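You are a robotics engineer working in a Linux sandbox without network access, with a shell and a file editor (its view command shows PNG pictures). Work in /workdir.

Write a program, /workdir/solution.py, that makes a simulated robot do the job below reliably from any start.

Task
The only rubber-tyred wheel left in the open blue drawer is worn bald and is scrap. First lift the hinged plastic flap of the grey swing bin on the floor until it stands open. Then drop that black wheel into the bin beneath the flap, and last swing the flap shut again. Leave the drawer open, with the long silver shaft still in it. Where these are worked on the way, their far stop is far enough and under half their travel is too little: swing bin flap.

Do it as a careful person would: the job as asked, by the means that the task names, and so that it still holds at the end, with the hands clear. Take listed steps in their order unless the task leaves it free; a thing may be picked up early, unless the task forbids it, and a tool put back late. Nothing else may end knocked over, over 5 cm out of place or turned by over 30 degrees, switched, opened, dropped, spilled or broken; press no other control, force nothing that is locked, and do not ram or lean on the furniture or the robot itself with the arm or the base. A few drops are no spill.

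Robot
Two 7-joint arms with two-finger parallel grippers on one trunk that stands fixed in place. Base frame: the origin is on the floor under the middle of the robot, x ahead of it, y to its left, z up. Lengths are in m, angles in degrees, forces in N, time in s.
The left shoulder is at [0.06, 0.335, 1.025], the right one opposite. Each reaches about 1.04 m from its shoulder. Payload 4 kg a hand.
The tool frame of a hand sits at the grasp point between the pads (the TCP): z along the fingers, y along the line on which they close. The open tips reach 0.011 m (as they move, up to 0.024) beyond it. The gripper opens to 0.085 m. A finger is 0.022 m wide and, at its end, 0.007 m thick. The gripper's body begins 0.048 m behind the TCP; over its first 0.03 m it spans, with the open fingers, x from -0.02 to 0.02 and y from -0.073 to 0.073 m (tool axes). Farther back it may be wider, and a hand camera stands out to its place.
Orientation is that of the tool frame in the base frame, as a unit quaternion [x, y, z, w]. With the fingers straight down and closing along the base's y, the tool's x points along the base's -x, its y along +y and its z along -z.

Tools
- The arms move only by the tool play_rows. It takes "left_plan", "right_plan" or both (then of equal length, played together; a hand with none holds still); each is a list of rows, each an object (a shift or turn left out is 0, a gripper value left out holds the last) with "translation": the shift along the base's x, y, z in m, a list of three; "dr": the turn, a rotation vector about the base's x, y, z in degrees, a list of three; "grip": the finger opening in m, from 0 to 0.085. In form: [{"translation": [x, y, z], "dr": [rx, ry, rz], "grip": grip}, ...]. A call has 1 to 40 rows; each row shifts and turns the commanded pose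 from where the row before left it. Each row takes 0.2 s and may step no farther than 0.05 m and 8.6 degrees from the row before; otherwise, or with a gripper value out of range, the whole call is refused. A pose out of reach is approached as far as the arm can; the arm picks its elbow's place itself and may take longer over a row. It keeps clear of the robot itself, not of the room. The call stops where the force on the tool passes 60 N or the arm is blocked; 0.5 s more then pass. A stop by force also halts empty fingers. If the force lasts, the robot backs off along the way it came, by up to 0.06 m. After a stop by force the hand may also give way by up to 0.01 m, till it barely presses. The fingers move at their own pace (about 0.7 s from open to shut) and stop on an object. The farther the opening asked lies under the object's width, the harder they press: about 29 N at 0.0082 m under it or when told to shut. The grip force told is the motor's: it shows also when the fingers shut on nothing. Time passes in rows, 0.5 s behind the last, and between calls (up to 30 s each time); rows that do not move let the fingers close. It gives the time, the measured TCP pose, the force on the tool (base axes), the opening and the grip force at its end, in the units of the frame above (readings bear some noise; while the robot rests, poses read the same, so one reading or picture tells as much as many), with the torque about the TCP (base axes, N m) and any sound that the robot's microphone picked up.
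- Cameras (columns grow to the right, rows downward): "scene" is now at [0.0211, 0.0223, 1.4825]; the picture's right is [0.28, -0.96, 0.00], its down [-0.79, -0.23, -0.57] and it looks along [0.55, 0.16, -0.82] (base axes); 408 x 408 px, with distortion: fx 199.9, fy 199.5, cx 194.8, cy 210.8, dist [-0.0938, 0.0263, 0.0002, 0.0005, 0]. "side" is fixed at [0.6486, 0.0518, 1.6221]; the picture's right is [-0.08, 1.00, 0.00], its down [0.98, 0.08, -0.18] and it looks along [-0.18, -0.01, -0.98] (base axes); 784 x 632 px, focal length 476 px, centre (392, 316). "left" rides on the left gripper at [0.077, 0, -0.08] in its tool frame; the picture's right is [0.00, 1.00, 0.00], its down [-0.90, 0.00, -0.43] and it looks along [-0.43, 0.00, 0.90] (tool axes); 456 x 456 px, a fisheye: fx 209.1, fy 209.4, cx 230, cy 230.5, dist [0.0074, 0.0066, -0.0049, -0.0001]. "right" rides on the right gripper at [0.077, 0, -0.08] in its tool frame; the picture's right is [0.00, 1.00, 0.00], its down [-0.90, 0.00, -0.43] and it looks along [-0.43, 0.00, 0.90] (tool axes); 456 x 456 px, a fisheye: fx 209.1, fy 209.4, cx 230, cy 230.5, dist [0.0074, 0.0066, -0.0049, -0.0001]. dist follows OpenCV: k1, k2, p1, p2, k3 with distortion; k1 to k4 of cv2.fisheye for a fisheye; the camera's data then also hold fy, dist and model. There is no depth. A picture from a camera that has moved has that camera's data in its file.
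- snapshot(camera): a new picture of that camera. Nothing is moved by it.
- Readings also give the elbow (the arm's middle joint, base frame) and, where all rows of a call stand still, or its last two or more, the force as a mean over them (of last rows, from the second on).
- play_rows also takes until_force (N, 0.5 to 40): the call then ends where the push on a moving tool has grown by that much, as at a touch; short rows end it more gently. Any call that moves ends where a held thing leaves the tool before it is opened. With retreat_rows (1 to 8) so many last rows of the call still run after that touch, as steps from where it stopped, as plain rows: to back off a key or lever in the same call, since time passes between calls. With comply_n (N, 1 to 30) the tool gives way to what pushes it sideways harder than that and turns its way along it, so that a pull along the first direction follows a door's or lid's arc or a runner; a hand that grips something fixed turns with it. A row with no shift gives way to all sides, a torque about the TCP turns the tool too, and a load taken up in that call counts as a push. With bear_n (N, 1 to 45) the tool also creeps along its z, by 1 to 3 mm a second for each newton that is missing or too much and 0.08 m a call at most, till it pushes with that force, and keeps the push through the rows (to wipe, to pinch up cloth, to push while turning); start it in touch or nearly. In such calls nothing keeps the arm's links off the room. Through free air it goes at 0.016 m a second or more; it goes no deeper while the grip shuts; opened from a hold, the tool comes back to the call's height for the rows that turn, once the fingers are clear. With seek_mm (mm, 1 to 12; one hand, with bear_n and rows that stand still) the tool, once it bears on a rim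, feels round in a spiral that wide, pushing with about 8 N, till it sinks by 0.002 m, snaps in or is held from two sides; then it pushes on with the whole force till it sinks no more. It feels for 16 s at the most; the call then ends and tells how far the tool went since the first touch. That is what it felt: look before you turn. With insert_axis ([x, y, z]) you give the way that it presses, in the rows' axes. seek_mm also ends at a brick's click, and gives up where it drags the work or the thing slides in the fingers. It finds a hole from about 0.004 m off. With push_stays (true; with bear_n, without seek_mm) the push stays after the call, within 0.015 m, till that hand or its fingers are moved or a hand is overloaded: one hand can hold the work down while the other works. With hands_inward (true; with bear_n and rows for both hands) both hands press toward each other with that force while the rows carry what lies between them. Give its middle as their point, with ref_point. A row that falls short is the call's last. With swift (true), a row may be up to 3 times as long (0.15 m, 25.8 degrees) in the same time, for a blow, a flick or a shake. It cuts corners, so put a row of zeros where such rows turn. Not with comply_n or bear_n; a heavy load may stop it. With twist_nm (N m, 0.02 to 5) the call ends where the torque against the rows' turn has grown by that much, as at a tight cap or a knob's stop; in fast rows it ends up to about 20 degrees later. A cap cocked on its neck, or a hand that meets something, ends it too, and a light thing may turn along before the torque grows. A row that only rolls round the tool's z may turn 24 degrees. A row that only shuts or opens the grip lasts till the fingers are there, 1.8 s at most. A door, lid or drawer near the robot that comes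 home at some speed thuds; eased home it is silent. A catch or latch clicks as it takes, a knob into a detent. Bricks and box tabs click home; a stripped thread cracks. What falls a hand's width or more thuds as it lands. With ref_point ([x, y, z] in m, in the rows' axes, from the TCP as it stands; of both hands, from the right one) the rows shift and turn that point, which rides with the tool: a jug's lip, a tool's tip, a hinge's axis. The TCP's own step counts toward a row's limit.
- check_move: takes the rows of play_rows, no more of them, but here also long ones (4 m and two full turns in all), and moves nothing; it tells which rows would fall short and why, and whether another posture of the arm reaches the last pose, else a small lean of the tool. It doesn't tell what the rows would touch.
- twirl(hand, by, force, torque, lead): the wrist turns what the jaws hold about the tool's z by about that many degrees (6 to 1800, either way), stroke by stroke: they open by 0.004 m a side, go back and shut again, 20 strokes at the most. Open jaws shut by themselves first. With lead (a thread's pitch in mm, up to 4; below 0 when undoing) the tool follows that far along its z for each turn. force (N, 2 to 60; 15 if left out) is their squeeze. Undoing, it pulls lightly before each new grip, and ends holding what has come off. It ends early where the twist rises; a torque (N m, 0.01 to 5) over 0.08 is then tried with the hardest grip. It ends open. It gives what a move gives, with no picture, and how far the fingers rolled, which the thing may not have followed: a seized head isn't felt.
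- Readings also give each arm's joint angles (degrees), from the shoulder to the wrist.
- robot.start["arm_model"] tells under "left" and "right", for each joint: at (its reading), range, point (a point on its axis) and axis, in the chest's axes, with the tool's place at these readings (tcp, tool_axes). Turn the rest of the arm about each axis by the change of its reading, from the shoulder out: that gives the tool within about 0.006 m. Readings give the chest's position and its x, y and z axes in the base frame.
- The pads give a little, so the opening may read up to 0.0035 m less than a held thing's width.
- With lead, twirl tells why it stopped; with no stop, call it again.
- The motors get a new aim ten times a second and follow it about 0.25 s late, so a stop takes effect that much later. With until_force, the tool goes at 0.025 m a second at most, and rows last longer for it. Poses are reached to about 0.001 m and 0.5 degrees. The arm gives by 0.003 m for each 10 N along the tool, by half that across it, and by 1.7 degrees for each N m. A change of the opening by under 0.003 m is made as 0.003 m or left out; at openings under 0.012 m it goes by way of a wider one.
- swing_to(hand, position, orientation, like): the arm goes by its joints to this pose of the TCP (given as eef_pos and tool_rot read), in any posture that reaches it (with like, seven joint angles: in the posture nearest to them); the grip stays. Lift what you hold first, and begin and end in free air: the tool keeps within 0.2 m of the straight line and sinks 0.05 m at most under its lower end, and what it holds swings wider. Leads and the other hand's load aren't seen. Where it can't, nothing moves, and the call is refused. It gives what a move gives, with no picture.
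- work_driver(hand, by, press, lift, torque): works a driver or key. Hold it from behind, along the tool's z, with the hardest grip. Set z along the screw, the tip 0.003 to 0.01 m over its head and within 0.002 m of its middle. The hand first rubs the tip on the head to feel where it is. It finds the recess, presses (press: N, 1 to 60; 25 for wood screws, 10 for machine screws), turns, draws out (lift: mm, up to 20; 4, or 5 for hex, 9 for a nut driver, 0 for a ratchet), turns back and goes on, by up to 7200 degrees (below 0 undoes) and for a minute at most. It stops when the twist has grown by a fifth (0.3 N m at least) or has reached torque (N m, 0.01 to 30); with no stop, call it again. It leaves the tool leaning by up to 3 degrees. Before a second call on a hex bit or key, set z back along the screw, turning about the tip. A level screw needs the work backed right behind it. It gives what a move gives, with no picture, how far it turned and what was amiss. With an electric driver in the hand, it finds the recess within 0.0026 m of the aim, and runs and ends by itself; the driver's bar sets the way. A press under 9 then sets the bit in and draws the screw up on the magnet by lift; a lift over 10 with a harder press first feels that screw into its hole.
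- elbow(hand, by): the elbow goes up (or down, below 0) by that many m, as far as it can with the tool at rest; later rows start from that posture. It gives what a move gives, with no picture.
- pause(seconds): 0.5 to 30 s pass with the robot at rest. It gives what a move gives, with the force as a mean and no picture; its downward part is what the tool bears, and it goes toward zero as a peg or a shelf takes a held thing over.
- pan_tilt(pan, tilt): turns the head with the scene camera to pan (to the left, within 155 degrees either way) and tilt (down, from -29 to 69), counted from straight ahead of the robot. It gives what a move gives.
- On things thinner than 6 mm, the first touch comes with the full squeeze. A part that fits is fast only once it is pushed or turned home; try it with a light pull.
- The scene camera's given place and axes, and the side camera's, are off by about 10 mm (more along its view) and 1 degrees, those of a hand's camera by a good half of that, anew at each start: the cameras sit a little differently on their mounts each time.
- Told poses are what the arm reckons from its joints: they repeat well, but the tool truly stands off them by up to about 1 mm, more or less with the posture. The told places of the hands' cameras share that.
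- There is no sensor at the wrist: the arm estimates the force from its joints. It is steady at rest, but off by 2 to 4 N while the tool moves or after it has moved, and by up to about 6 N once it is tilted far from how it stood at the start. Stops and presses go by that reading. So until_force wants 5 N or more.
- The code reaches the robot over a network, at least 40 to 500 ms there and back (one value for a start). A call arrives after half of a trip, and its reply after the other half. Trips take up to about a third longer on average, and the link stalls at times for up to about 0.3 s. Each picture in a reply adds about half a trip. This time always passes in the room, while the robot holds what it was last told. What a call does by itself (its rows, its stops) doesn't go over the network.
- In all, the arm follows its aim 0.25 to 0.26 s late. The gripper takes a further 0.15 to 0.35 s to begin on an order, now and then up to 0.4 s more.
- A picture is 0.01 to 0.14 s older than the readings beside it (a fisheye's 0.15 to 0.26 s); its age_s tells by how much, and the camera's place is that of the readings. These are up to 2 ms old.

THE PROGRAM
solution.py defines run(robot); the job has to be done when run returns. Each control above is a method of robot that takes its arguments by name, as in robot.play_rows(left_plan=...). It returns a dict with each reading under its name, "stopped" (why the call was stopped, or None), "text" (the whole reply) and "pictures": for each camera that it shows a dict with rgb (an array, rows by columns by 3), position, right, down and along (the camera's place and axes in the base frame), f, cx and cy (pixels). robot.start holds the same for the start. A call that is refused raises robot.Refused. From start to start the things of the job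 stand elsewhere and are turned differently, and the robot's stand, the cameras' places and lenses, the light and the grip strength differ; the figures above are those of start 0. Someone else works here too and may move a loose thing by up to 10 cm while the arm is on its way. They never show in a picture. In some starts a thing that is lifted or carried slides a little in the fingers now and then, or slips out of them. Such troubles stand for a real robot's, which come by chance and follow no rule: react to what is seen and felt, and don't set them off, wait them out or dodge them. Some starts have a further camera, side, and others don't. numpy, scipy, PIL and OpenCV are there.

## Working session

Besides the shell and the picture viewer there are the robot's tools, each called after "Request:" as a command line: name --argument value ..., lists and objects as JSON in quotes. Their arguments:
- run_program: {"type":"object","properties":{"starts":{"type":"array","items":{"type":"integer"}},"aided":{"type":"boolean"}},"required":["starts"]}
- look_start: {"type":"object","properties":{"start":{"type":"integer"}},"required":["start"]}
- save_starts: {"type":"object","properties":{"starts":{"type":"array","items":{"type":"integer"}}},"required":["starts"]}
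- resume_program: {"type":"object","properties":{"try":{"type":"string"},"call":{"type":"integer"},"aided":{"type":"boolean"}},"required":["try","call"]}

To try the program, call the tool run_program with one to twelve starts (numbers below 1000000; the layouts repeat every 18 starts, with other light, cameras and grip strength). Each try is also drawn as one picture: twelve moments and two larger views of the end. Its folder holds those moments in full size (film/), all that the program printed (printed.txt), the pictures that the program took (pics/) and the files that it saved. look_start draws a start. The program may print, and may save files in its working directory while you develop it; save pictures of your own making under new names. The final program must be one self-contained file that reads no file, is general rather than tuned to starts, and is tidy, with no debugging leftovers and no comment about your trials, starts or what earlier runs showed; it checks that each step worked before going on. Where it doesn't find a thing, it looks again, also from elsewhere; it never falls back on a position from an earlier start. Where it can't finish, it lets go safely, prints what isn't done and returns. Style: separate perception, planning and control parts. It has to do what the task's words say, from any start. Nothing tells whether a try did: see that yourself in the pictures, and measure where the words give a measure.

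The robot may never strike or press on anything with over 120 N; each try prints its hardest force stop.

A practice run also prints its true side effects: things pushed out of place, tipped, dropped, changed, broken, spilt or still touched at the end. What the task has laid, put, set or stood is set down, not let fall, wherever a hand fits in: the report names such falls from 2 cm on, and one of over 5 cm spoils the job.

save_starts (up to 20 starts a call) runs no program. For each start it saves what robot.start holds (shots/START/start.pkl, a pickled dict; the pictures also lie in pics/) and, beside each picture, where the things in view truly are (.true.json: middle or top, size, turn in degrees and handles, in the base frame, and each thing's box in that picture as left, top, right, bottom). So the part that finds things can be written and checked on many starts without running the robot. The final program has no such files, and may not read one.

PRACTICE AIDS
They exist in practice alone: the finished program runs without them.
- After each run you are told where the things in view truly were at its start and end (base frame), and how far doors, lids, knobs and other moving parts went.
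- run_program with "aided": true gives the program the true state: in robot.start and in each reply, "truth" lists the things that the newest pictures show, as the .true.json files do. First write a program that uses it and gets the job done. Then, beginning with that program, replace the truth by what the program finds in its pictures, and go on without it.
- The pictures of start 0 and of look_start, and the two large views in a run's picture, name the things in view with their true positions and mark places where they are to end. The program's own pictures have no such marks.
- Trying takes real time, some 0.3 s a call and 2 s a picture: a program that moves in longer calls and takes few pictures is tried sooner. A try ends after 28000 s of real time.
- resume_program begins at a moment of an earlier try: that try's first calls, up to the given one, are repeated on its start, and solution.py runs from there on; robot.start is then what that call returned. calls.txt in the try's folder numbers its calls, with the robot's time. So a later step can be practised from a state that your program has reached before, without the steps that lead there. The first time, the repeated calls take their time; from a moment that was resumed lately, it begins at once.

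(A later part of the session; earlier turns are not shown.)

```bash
    patches, _ = label(binary_opening(paler))
    large = (patches > 0) & (np.bincount(patches.ravel())[patches] > 50)
    centres = points[::2, ::2][binary_erosion(large)[::2, ::2]]
    return np.column_stack([centres, np.full(len(centres), 0.0055)])


E
python - <<'E'
s=open('/workdir/parts/0_head.py').read()
s=s.replace("from dataclasses import dataclass, field, replace","from copy import copy\nfrom dataclasses import astuple, dataclass, field, replace")
s=s.replace("from scipy.ndimage import map_coordinates\nfrom scipy.optimize import least_squares\n","from scipy.linalg import block_diag\nfrom scipy.ndimage import binary_erosion, binary_opening, gaussian_filter, label, map_coordinates\n")
open('/workdir/parts/0_head.py','w').write(s)
E
cat > parts/3_planning.py <<'E'
# ======================================================================================================================
# Planning
# ======================================================================================================================

WRIST_BACK, WRIST_REACH = 0.31, 0.736           # from the TCP to the wrist; from the shoulder to the wrist, at the most
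SWING_STEPS = 7                                 # poses along the flap's arc
NO_SPHERES = np.zeros((0, 4))


class Arm:
    """Kinematics of one arm, for whole arrays of postures at once."""

    def __init__(self, hand, readings):
        model, chest, chest_axes = readings["arm_model"][hand], readings["chest position"], readings["chest axes"]
        self.hand = hand
        self.zero = np.radians(model["at"])
        self.low, self.high = np.radians(model["range"]).T
        self.points = np.array(model["point"]) @ chest_axes + chest
        self.axes = unit(np.array(model["axis"]) @ chest_axes)
        self.tcp = np.array(model["tcp"]) @ chest_axes + chest
        self.tool = Rotation.from_matrix((np.array(model["tool_axes"]) @ chest_axes).T).as_matrix()
        self.shoulder = self.points[1]

    def forward(self, q):
        """TCP, tool axes, and each joint's point and axis."""
        rot, shift, points, axes = np.eye(3), np.zeros(q.shape[:-1] + (3,)), [], []
        for i in range(7):
            points.append(shift + rot @ self.points[i])
            rot = rot @ turn(self.axes[i], q[..., i] - self.zero[i])
            axes.append(rot @ self.axes[i])
            shift = points[-1] - rot @ self.points[i]
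        return shift + rot @ self.tcp, rot @ self.tool, np.stack(points, -2), np.stack(axes, -2)

    def solve(self, position, rot, q, rounds):
        """The postures near `q` that reach the poses, and by how much they miss them."""
        q = q.copy()
        for done in range(rounds + 1):
            tcp, tool, points, axes = self.forward(q)
            error = np.concatenate([position - tcp, 0.3 * rotation_between(tool, rot)], -1)
            if done == rounds:
                return q, np.linalg.norm(error, axis=-1)
            columns = np.concatenate([np.cross(axes, tcp[..., None, :] - points), 0.3 * axes], -1)
            normal = np.swapaxes(columns, -1, -2) @ columns + 2e-4 * np.eye(6)
            step = (columns @ np.linalg.solve(normal, error[..., None]))[..., 0]
            q += step / np.maximum(abs(step).max(-1, keepdims=True) / 0.5, 1)
            q[..., 3] = np.maximum(q[..., 3], 5 * DEG)

    def postures(self, position, rot):
        """For each pose, six postures with the elbow up: three places of the elbow, and the wrist bent either way."""
        toward = position - WRIST_BACK * rot[..., 2] - self.shoulder
        swivel = np.radians([-30, 0, 30])
        seeds = np.tile(np.radians([0, 60, 0, 70, 0, 30, 0]), (len(position), 3, 1))
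        seeds[..., 0] = np.arctan2(toward[:, 1], toward[:, 0])[:, None] * self.axes[0, 2] + 0.8 * swivel
        seeds[..., 2] = swivel
        roll = np.swapaxes(self.forward(seeds)[1], -1, -2) @ rot[:, None]
        seeds[..., 6] = np.arctan2(roll[..., 1, 0], roll[..., 0, 0]) * np.sign(self.axes[6] @ self.tool[:, 2])
        q, _ = self.solve(position[:, None], rot[:, None], seeds, 14)
        q = np.concatenate([q, q * [1, 1, 1, 1, 1, -1, 1] + [0, 0, 0, 0, np.pi, 0, np.pi]], 1)
        return (q + np.pi) % (2 * np.pi) - np.pi

    def resting_posture(self):
        """Drawn in and turned to its own side, with the fingers down: out of the other arm's way."""
        return np.radians([50 * np.sign(self.shoulder[1]) * self.axes[0, 2], 5, 0, 100, 0, 75, 0])

    def link_spheres(self, q):
        """Centres and radii of spheres along the upper arm and the forearm."""
        points = self.forward(q)[2]
        shoulder, elbow, wrist = (points[..., i, None, :] for i in (1, 3, 5))
        steps = np.linspace(0, 1, 6)[1:, None]
        centres = np.concatenate([shoulder + steps * (elbow - shoulder), elbow + steps * (wrist - elbow)], -2)
        return centres[..., 1:, :], np.array([0.055, 0.055, 0.06, 0.07, 0.055, 0.05, 0.05, 0.052, 0.06])

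    def spheres(self, q, hand):
        """Centres and radii of spheres over the whole arm with its hand."""
        centres, radii = self.link_spheres(q)
        return np.concatenate([centres, placed_spheres(*self.forward(q)[:2], hand)], -2), np.r_[radii, hand[:, 3]]


def body_distance(points):
    """Distance from the robot's crossbar, column, head and shoulders, and from the floor."""
    folded = vectors(points[..., 0], abs(points[..., 1]), points[..., 2])
    boxes = [([-0.1, 0, 0.66], [0.155, 0.48, 0.745]), ([-0.12, 0, 0], [0.09, 0.09, 0.7]),
             ([-0.16, 0, 0.7], [0.06, 0.09, 1.58]), ([0.01, 0.28, 0.7], [0.11, 0.38, 0.96])]
    return np.minimum.reduce([box_distance(folded, low, high) for low, high in boxes] + [points[..., 2]])


def sphere_distance(points, spheres):
    return (np.linalg.norm(points[..., None, :] - spheres[:, :3], axis=-1) - spheres[:, 3]).min(-1, initial=9)


@dataclass
class Scene:
    """What an arm has to keep clear of. `clutter` and `other_arm` are spheres (x, y, z, radius)."""
    drawer: Drawer
    bin: Bin
    clutter: np.ndarray
    other_arm: np.ndarray

    def distance(self, points, flap_angle=None, without=None):
        """Distances from small things that the hand works close to, and from everything else."""
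        close, other = np.full((2,) + points.shape[:-1], 9.0)
        low = points[..., 2] < Drawer.TOP
        close[low] = sphere_distance(points[low], self.clutter)
        if self.bin:
            close = np.minimum(close, self.bin.distance(points, flap_angle, without))
        if self.drawer:
            other = self.drawer.distance(points, without)
        return close, np.minimum.reduce([other, body_distance(points), sphere_distance(points, self.other_arm) - 0.02])


@dataclass
class Strokes:
    """Candidate tool paths of equal length: positions (n, k, 3), axes (n, k, 3, 3) and a cost of their own (n).

    The fingers are not checked against the part that they are meant to touch. Where the stroke moves the flap,
    `flap` is its angle at each of the k poses.
    """
    position: np.ndarray
    rot: np.ndarray
    cost: np.ndarray
    opening: float = FULL_OPENING
    touches: str = None
    flap: np.ndarray = None
    held: np.ndarray = None


@dataclass
class Plan:
    """One tool path that a hand can follow, with the posture that it begins in and the family that it came from."""
    hand: str
    position: np.ndarray
    rot: np.ndarray
    posture: np.ndarray
    cost: float
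    strokes: Strokes

    def carried(self, before, after):
        """The same path on a thing that has moved a little."""
        return replace(self, position=after.to_base(before.to_own(self.position)),
                       rot=after.axes @ before.axes.T @ self.rot)


def cheapest(plans):
    return min(filter(None, plans), key=lambda plan: plan.cost, default=None)


def shortfall(value, wanted):
    """A cost that is 0 where `value` is as large as wanted, and endless where under a fifth of that is left."""
    missing = np.clip(1 - value / wanted, 0, None)
    return np.where(missing > 0.8, np.inf, 4 * missing ** 2)


def hand_cost(scene, strokes, chosen):
    """The cost of how near the hand comes to things."""
    spheres = hand_spheres(strokes.opening, strokes.held)
    centres = placed_spheres(strokes.position[chosen], strokes.rot[chosen], spheres)
    flap = None if strokes.flap is None else strokes.flap[:, None]
    split = FINGER_SPHERES if strokes.touches else 0
    close, other = (d - spheres[split:, 3] for d in scene.distance(centres[:, :, split:], flap))
    close, other = close.min((1, 2)), other.min((1, 2))
    if split:
        fingers = [d - spheres[:split, 3] for d in scene.distance(centres[:, :, :split], flap, strokes.touches)]
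        close = np.minimum(close, fingers[0].min((1, 2)) * (4 if strokes.touches == "tab" else 1.5))
        other = np.minimum(other, fingers[1].min((1, 2)) * 2)
    return shortfall(close, 0.012) + shortfall(other, 0.024)


def arm_cost(arm, scene, position, rot, q):
    """Follows each tool path from its first posture `q`; the cost counts reach, joint ends, nearness and effort."""
    path, misses = [], []
    for k in range(position.shape[1]):
        q, miss = arm.solve(position[:, k], rot[:, k], q, 5)
        path.append(q)
        misses.append(miss)
    path = np.stack(path, 1)
    centres, radii = arm.link_spheres(path)
    room = (np.minimum(*scene.distance(centres)) - radii).min((1, 2))
    to_end = np.minimum(path - arm.low, arm.high - path).min(1)
    swing = abs(np.diff(path, axis=1)).max((1, 2), initial=0)
    cost = (np.where(np.max(misses, 0) < 0.002, 0, np.inf) + shortfall(room, 0.05)
            + shortfall(to_end.min(1), 20 * DEG) + shortfall(to_end[:, 3] - 10 * DEG, 35 * DEG)
            + shortfall(70 * DEG - swing, 45 * DEG) + 0.1 * path[:, 0, 2] ** 2)
    return cost, path[:, 0]


def best_plan(arm, scene, strokes, posture_now, tries=120):
    """The cheapest stroke of a family that the arm can follow, or None."""
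    wrist = np.linalg.norm(strokes.position - WRIST_BACK * strokes.rot[..., 2] - arm.shoulder, axis=-1).max(1)
    cost = strokes.cost + shortfall(WRIST_REACH - wrist, 0.015) + shortfall(WRIST_REACH + 0.034 - wrist, 0.08)
    chosen = np.flatnonzero(np.isfinite(cost))
    for first in range(0, len(chosen), 150):
        cost[chosen[first:first + 150]] += hand_cost(scene, strokes, chosen[first:first + 150])
    chosen = np.argsort(cost)[:min(tries, np.isfinite(cost).sum())]
    if not len(chosen):
        return None
    q = arm.postures(strokes.position[chosen, 0], strokes.rot[chosen, 0])
    chosen = np.repeat(chosen, q.shape[1])
    extra, q = arm_cost(arm, scene, strokes.position[chosen], strokes.rot[chosen], q.reshape(-1, 7))
    total = cost[chosen] + extra + 0.04 * abs(q - posture_now).sum(1)
    best = np.argmin(total)
    if np.isfinite(total[best]):
        return Plan(arm.hand, strokes.position[chosen[best]], strokes.rot[chosen[best]], q[best], total[best], strokes)
    return None


def tip_depth(rot, normal, half_thickness=0.0):
    """How far the fingertip's outermost corner stands out toward -normal, from the tip's middle."""
    return abs(apply(np.swapaxes(rot, -1, -2), normal)) @ [PAD_HALF_WIDTH, half_thickness, PAD_HALF_WIDTH]


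def leaning_frames(heading, lean, roll):
    """Tool axes with the wrist leaning toward `heading`; at roll 0 the jaws are level and the camera is on top."""
    back = vectors(np.sin(lean) * np.cos(heading), np.sin(lean) * np.sin(heading), np.cos(lean))
    return tool_frame(-back, vectors(-np.sin(heading), np.cos(heading), 0)) @ turn(UP, roll)


def flap_strokes(bin_, goal, middle, rot, away, cost, opening, touches):
    """Strokes from fingertip poses that are given on the shut flap and ride with it to the angle `goal`.

    Before and after them come a pose that stands off by `away`, and one that is farther back along the fingers.
    """
    order = np.r_[0, 0, :SWING_STEPS, -1, -1]
    angles = np.linspace(bin_.angle, goal, SWING_STEPS)[order]
    position, rot = (middle - rot[..., 2] * tip_middle(opening))[:, order], rot[:, order]
    position[:, [0, 1, -2, -1]] += away
    position[:, [0, -1]] -= 0.05 * rot[..., 2][:, [0, -1]]
    return Strokes(bin_.to_base(Bin.swung(position, angles)), bin_.axes @ turn(EX, -angles) @ rot,
                   cost, opening, touches, angles)


def pinch_strokes(bin_, goal):
    """Lifts the flap with the tab pinched by its two ends, so that it can turn between the pads as on an axle."""
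    tab, held = Bin.TAB, 0.013
    lean, slip, side = grid(degrees(-75, 30, 7.5), np.linspace(-0.5, 1, 10) * (goal - bin_.angle), (-1, 1))
    lean = lean[:, None] + slip[:, None] * np.linspace(0, 1, SWING_STEPS)
    rot = tool_frame(np.sin(lean)[..., None] * tab.face - np.cos(lean)[..., None] * tab.out, side[:, None, None] * EX)
    beyond = (tip_depth(rot[:, 0], tab.out) + 0.005 - held)[:, None] * tab.out
    middle = tab.root + held * tab.out + apply(rot, apply(np.swapaxes(rot[:, 0], -1, -2), beyond)[:, None])
    middle -= rot[..., 2] * (tip_reach(2 * tab.half_length) - tip_reach(FULL_OPENING))
    return flap_strokes(bin_, goal, middle, rot, 0, 0.3 * slip ** 2 + 0.3 * lean[:, 0] ** 2, FULL_OPENING, "tab")


def rise_to_touch(middle, rot, way, points):
    """How far the shut fingertips can move along `way` till they meet one of the points."""
    own, own_way, rises = (points - middle[..., None, :]) @ rot, (way @ rot)[..., None, :] + 1e-9, []
    for low, high in SHUT_TIP_BOXES:
        near, far = np.sort([(own - low) / own_way, (own - high) / own_way], axis=0)
        rises.append(np.where(near.max(-1) < far.min(-1), near.max(-1), 1).min(-1))
    return np.minimum(*rises)


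def hook_strokes(bin_, goal, ledge=Bin.TAB):
    """Lifts the flap with the shut fingertips under a ledge of it, at its middle or from either end."""
    heading, lean, roll, follow, end = grid(degrees(0, 345, 15), degrees(15, 85, 10), degrees(0, 270, 90),
                                            (0, 0.5, 1), (-1, 0, 1))
    angles = np.linspace(bin_.angle, goal, SWING_STEPS)
    rot = (turn(EX, angles - follow[:, None] * (angles - bin_.angle))
           @ (bin_.axes.T @ leaning_frames(heading, lean, roll))[:, None])
    back = -rot[..., 2]
    usable = (((back @ ledge.face).max(1) < np.where(end * back[:, 0, 0] > 0.5, 0.55, 0.2))
              & ((back @ ledge.out).min(1) > -0.3))
    rot, along = rot[usable], (end[usable] * (ledge.half_length - 0.01))[:, None, None]
    middle = ledge.root + along * EX + (tip_depth(rot, ledge.out, PAD_THICKNESS) + 0.004)[..., None] * ledge.out
    rises = []
    for shrink in (0, 0.004):
        x, out = grid(np.linspace(-0.03, 0.03, 7), (0.005, 0.01, ledge.width - shrink))
        x = np.clip(along + x, shrink - ledge.half_length, ledge.half_length - shrink)
        underside = ledge.root + x[..., None] * EX + out[:, None] * ledge.out - ledge.half_thickness * ledge.face
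        rises.append(rise_to_touch(middle, rot, ledge.face, underside))
    glancing = np.max(rises[1] - rises[0], 1) / 0.004
    cost = 0.7 + 2 * glancing ** 2 + np.where((glancing < 0.8) & (abs(rises[0]).max(1) < 0.022), 0, np.inf)
    middle += rises[0][..., None] * ledge.face
    return flap_strokes(bin_, goal, middle, rot, -0.008 * ledge.face, cost, 0.0, ledge.part)


def lip_strokes(bin_, goal):
    return hook_strokes(bin_, goal, Bin.LIP)


def push_strokes(bin_, goal):
    """Pushes the raised half of the flap down with the shut fingertips."""
    heading, lean, roll, along = grid(degrees(0, 340, 20), np.radians([10, 25, 40, 55, 65, 78]), degrees(0, 270, 90),
                                      (-0.105, -0.075, 0, 0.075, 0.105))
    spot = np.where(along == 0, -0.058, -0.072)
    height, slope = Bin.flap_profile(spot)
    normal = unit(vectors(0, -slope, 1))[:, None]
    rot = (turn(EX, np.linspace(bin_.angle, goal, SWING_STEPS))
           @ (bin_.axes.T @ leaning_frames(heading, lean, roll))[:, None])
    middle = vectors(along, spot, height)[:, None] + normal * tip_depth(rot, normal, PAD_THICKNESS)[..., None]
    squareness = np.sum(-rot[..., 2] * normal, -1).min(1)
    cost = np.where(squareness > 0.15, (1 - squareness) ** 2 + 2 * abs(along), np.inf)
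    return flap_strokes(bin_, goal, middle, rot, 0.012 * normal, cost, 0.0, "flap")


def floor_strokes(grasp, rot, cost):
    """Ways down to a pose on the drawer's floor and up again."""
    above = grasp + 0.045 * (UP - rot[..., 2])
    position = np.stack([above, grasp + 0.02 * UP, grasp, grasp + 0.02 * UP, above], 1)
    return Strokes(position, np.repeat(rot[:, None], 5, 1), cost, FULL_OPENING, "floor")


def pick_strokes(wheel):
    """Takes the wheel with the pads on its tread."""
    heading, lean, roll = grid(degrees(0, 350, 10), degrees(0, 60, 7.5), (0, np.pi))
    rot = leaning_frames(heading, lean, roll)
    middle = wheel.centre + (tip_depth(rot, UP) + 0.004 - Wheel.WIDTH / 2)[:, None] * UP + 0.004 * rot[..., 2] * [1, 1, 0]
    return floor_strokes(middle - rot[..., 2] * tip_middle(2 * Wheel.RADIUS), rot, 0.6 * lean ** 2)


def lay_strokes(spot, held, rot_when_flat):
    """Lays the wheel down flat on a spot, with the hand turned any way about the upright."""
    rot = turn(UP, degrees(0, 350, 10)) @ rot_when_flat
    return floor_strokes(spot.centre - rot @ held, rot, np.zeros(len(rot)))


def drop_strokes(bin_, held):
    """Holds the wheel in the bin's mouth, beside the raised flap, and draws the open hand out again."""
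    heading, lean, roll, along, height = grid(degrees(0, 345, 15), np.radians([0, 15, 30, 45, 55, 65]),
                                              (0, np.pi), (-0.06, 0, 0.06), (0.42, 0.45, 0.48, 0.51))
    rot = leaning_frames(heading, lean, roll)
    release = bin_.to_base(vectors(along, Bin.SLOT_MIDDLE, height)) - rot @ held
    above = release + (0.57 - height)[:, None] * UP - 0.02 * rot[..., 2]
    position = np.stack([above, (above + release) / 2, release], 1)
    return Strokes(position, np.repeat(rot[:, None], 3, 1), 6 * (height - 0.42) + 2 * abs(along), held=held)


def look_strokes(sample, scene, marks, distance, avoid, held):
    """Poses from which the camera of the view `sample` sees the `marks`, and that are not near the eyes in `avoid`."""
    heading, tilt, farther = grid(degrees(0, 330, 30), degrees(4, 64, 12), (1, 1.2))
    toward = leaning_frames(heading, tilt, 0)
    eye = marks.mean(0) - (distance * farther)[:, None] * toward[..., 2]
    in_line = np.array([in_sight(place, marks, scene.drawer, scene.bin) for place in eye])
    seen_before = sum(np.exp(-np.sum((eye - place) ** 2, 1) / 0.1 ** 2) for place in avoid)
    tool, tool_rot = sample.tool
    camera = toward[:, None] @ turn(UP, degrees(0, 315, 45)) @ turn(EX, -14 * DEG)
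    rot = camera @ sample.axes.T @ tool_rot
    position = eye[:, None] - rot @ ((sample.position - tool) @ tool_rot)
    shown = in_line[:, None] & sample.shows((marks - position[..., None, :]) @ rot @ tool_rot.T + tool)
    cost = 6 * (1 - shown.mean(-1)) + (1.2 * tilt ** 2 + farther - 1 + 3 * seen_before)[:, None]
    return Strokes(position.reshape(-1, 1, 3), rot.reshape(-1, 1, 3, 3), cost.ravel(), held=held)


class Route:
    """Finds a way through the arm's joint space on which every part of it keeps a margin.

    Near either end, where the hand may be close to its work, a part only has to gain room as it moves away.
    """

    def __init__(self, arm, scene, hand, start, goal, margin):
        self.arm, self.scene, self.hand, self.start, self.goal, self.margin = arm, scene, hand, start, goal, margin
        self.end_centres, self.end_room = self._room(np.stack([start, goal]))

    def _room(self, q):
        centres, radii = self.arm.spheres(q, self.hand)
        room = np.minimum(*self.scene.distance(centres))
        upper_arm = np.linalg.norm(centres[:, 9:, None] - centres[:, None, :3], axis=-1).min(-1) - 0.06
        room[:, 9:] = np.minimum(room[:, 9:], upper_arm)
        return centres, room - radii

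    def is_free(self, first, last):
        centres, room = self._room(np.linspace(first, last, 2 + int(np.linalg.norm(last - first) / (2.5 * DEG))))
        gone = np.linalg.norm(centres[:, None] - self.end_centres, axis=-1)
        return np.all(room >= np.minimum(self.margin, (self.end_room - 0.003 + 0.2 * gone).min(1)))

    def _sample(self, rng, spread):
        q = self.start + rng.random() * (self.goal - self.start) + spread * rng.normal(size=7)
        q[1] -= spread * rng.random()
        return np.clip(q, self.arm.low + 5 * DEG, self.arm.high - 5 * DEG)

    def _shortened(self, path, rng):
        for _ in range(25 * (len(path) > 2)):
            i, j = np.sort(rng.choice(len(path) - 1, 2, replace=False))
            first, last = (path[k] + rng.random() * (path[k + 1] - path[k]) for k in (i, j))
            if self.is_free(first, last):
                path = path[:i + 1] + [first, last] + path[j + 1:]
        kept = [0]
        while kept[-1] < len(path) - 1:
            ahead = range(len(path) - 1, kept[-1] + 1, -1)
            kept.append(next((j for j in ahead if self.is_free(path[kept[-1]], path[j])), kept[-1] + 1))
        return [path[i] for i in kept]

    def find(self, rng, rounds=400):
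        """Postures from the start to the goal with free straight lines between them, or None. Grows two trees."""
        if self.is_free(self.start, self.goal):
            return [self.start, self.goal]
        trees = [[[self.start]], [[self.goal]]]
        for done in range(rounds):
            grown, other = trees[done % 2], trees[1 - done % 2]
            sample = self._sample(rng, (12 + 0.1 * done) * DEG)
            branch = min(grown, key=lambda path: np.linalg.norm(path[-1] - sample))
            step = sample - branch[-1]
            q = branch[-1] + step * min(1, rng.uniform(8, 40) * DEG / np.linalg.norm(step))
            if self.is_free(branch[-1], q):
                grown.append(branch + [q])
                meeting = min(other, key=lambda path: np.linalg.norm(path[-1] - q))
                if self.is_free(q, meeting[-1]):
                    path = grown[-1] + meeting[::-1]
                    return self._shortened(path[::-1] if done % 2 else path, rng)
        return None


E
./build.sh lib.py
cat > feas.py <<'E'
import time, dev, pickle
from lib import *
np.set_printoptions(precision=2,suppress=True,linewidth=180)
DR={1:(.805,-.145),4:(.855,-.095),9:(.855,-.095),13:(.855,-.095),14:(.805,-.095),15:(.855,-.095)}
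def setup(i):
    s=dev.start(i); T=dev.truth(i); f=T['swing bin flap']
    arms={h:Arm(h,s) for h in HANDS}
    b=Bin(f['pivot'][0],f['pivot'][1],np.arctan2(f['axis'][1],f['axis'][0]))
    c=T['wheel drawer']['centre'] if 'wheel drawer' in T else DR[i]
    d=Drawer(c[0]-.214,c[1],0.)
    return s,arms,b,d,Wheel(*T['bald wheel']['centre'][:2])
def show(p,b=None):
    if p is None: return '   --  '
    u=-p.rot[0][:,2]
    return f'{p.cost:4.2f}/{np.degrees(np.arccos(u[2])):2.0f}'
def P(arms,h,d,b,st):
    a=arms[h]; return best_plan(a,Scene(d,b,NO_SPHERES,NO_SPHERES),st,a.resting_posture())
E
cat > dbg.py <<'E'
from feas import *
s,arms,b,d,w=setup(16)
for h in HANDS: print(arms[h].forward(arms[h].resting_posture())[:2], arms[h].axes[0])
for a0,g in ((0,63),(0,45),(0,35),(0,30),(0,25),(20,63),(25,63),(30,63),(35,63),(45,63)):
    bb=replace(b,angle=a0*DEG); t=time.time()
    print(a0,g,[(h,f.__name__[:5],show(P(arms,h,d,bb,f(bb,g*DEG)))) for h in HANDS for f in (pinch_strokes,hook_strokes,lip_strokes)],time.time()-t)
for a0,g in ((61,-2),(61,30),(61,15),(30,-2),(15,-2),(45,-2)):
    bb=replace(b,angle=a0*DEG)
    print(a0,g,[(h,f.__name__[:5],show(P(arms,h,d,bb,f(bb,g*DEG)))) for h in HANDS for f in (push_strokes,)])
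E
python dbg.py
```

```text
(array([0.28, 0.59, 1.05]), array([[ 0.64,  0.77,  0.  ],
       [ 0.77, -0.64,  0.  ],
       [ 0.  ,  0.  , -1.  ]])) [ 0.  0. -1.]
(array([ 0.28, -0.59,  1.05]), array([[ 0.64, -0.77, -0.  ],
       [-0.77, -0.64,  0.  ],
       [-0.  , -0.  , -1.  ]])) [0. 0. 1.]
0 63 [('left', 'pinch', '   --  '), ('left', 'hook_', '   --  '), ('left', 'lip_s', '   --  '), ('right', 'pinch', '   --  '), ('right', 'hook_', '   --  '), ('right', 'lip_s', '   --  ')] 1.241919994354248
0 45 [('left', 'pinch', '   --  '), ('left', 'hook_', '   --  '), ('left', 'lip_s', '   --  '), ('right', 'pinch', '   --  '), ('right', 'hook_', '3.96/75'), ('right', 'lip_s', '   --  ')] 1.282705545425415
0 35 [('left', 'pinch', '   --  '), ('left', 'hook_', '   --  '), ('left', 'lip_s', '   --  '), ('right', 'pinch', '   --  '), ('right', 'hook_', '3.63/75'), ('right', 'lip_s', '   --  ')] 1.3971943855285645
0 30 [('left', 'pinch', '   --  '), ('left', 'hook_', '   --  '), ('left', 'lip_s', '   --  '), ('right', 'pinch', '   --  '), ('right', 'hook_', '2.01/65'), ('right', 'lip_s', '   --  ')] 1.3905601501464844
0 25 [('left', 'pinch', '   --  '), ('left', 'hook_', '8.08/55'), ('left', 'lip_s', '   --  '), ('right', 'pinch', '   --  '), ('right', 'hook_', '1.69/65'), ('right', 'lip_s', '   --  ')] 1.5012555122375488
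20 63 [('left', 'pinch', '   --  '), ('left', 'hook_', '   --  '), ('left', 'lip_s', '   --  '), ('right', 'pinch', '   --  '), ('right', 'hook_', '   --  '), ('right', 'lip_s', '6.43/75')] 2.2370870113372803
25 63 [('left', 'pinch', '   --  '), ('left', 'hook_', '   --  '), ('left', 'lip_s', '6.36/75'), ('right', 'pinch', '   --  '), ('right', 'hook_', '   --  '), ('right', 'lip_s', '4.00/65')] 2.6032462120056152
30 63 [('left', 'pinch', '   --  '), ('left', 'hook_', '   --  '), ('left', 'lip_s', '5.01/75'), ('right', 'pinch', '   --  '), ('right', 'hook_', '   --  '), ('right', 'lip_s', '3.96/65')] 3.109370470046997
35 63 [('left', 'pinch', '   --  '), ('left', 'hook_', '   --  '), ('left', 'lip_s', '3.74/75'), ('right', 'pinch', '   --  '), ('right', 'hook_', '   --  '), ('right', 'lip_s', '3.06/65')] 3.6131465435028076
45 63 [('left', 'pinch', '   --  '), ('left', 'hook_', '   --  '), ('left', 'lip_s', '2.16/75'), ('right', 'pinch', '   --  '), ('right', 'hook_', '   --  '), ('right', 'lip_s', '2.14/75')] 4.455583572387695
61 -2 [('left', 'push_', '   --  '), ('right', 'push_', '4.41/65')]
61 30 [('left', 'push_', '0.75/65'), ('right', 'push_', '1.47/65')]
61 15 [('left', 'push_', '2.41/65'), ('right', 'push_', '1.57/65')]
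30 -2 [('left', 'push_', '2.15/55'), ('right', 'push_', '0.87/65')]
15 -2 [('left', 'push_', '0.90/55'), ('right', 'push_', '0.58/55')]
45 -2 [('left', 'push_', '5.93/65'), ('right', 'push_', '1.99/65')]
```

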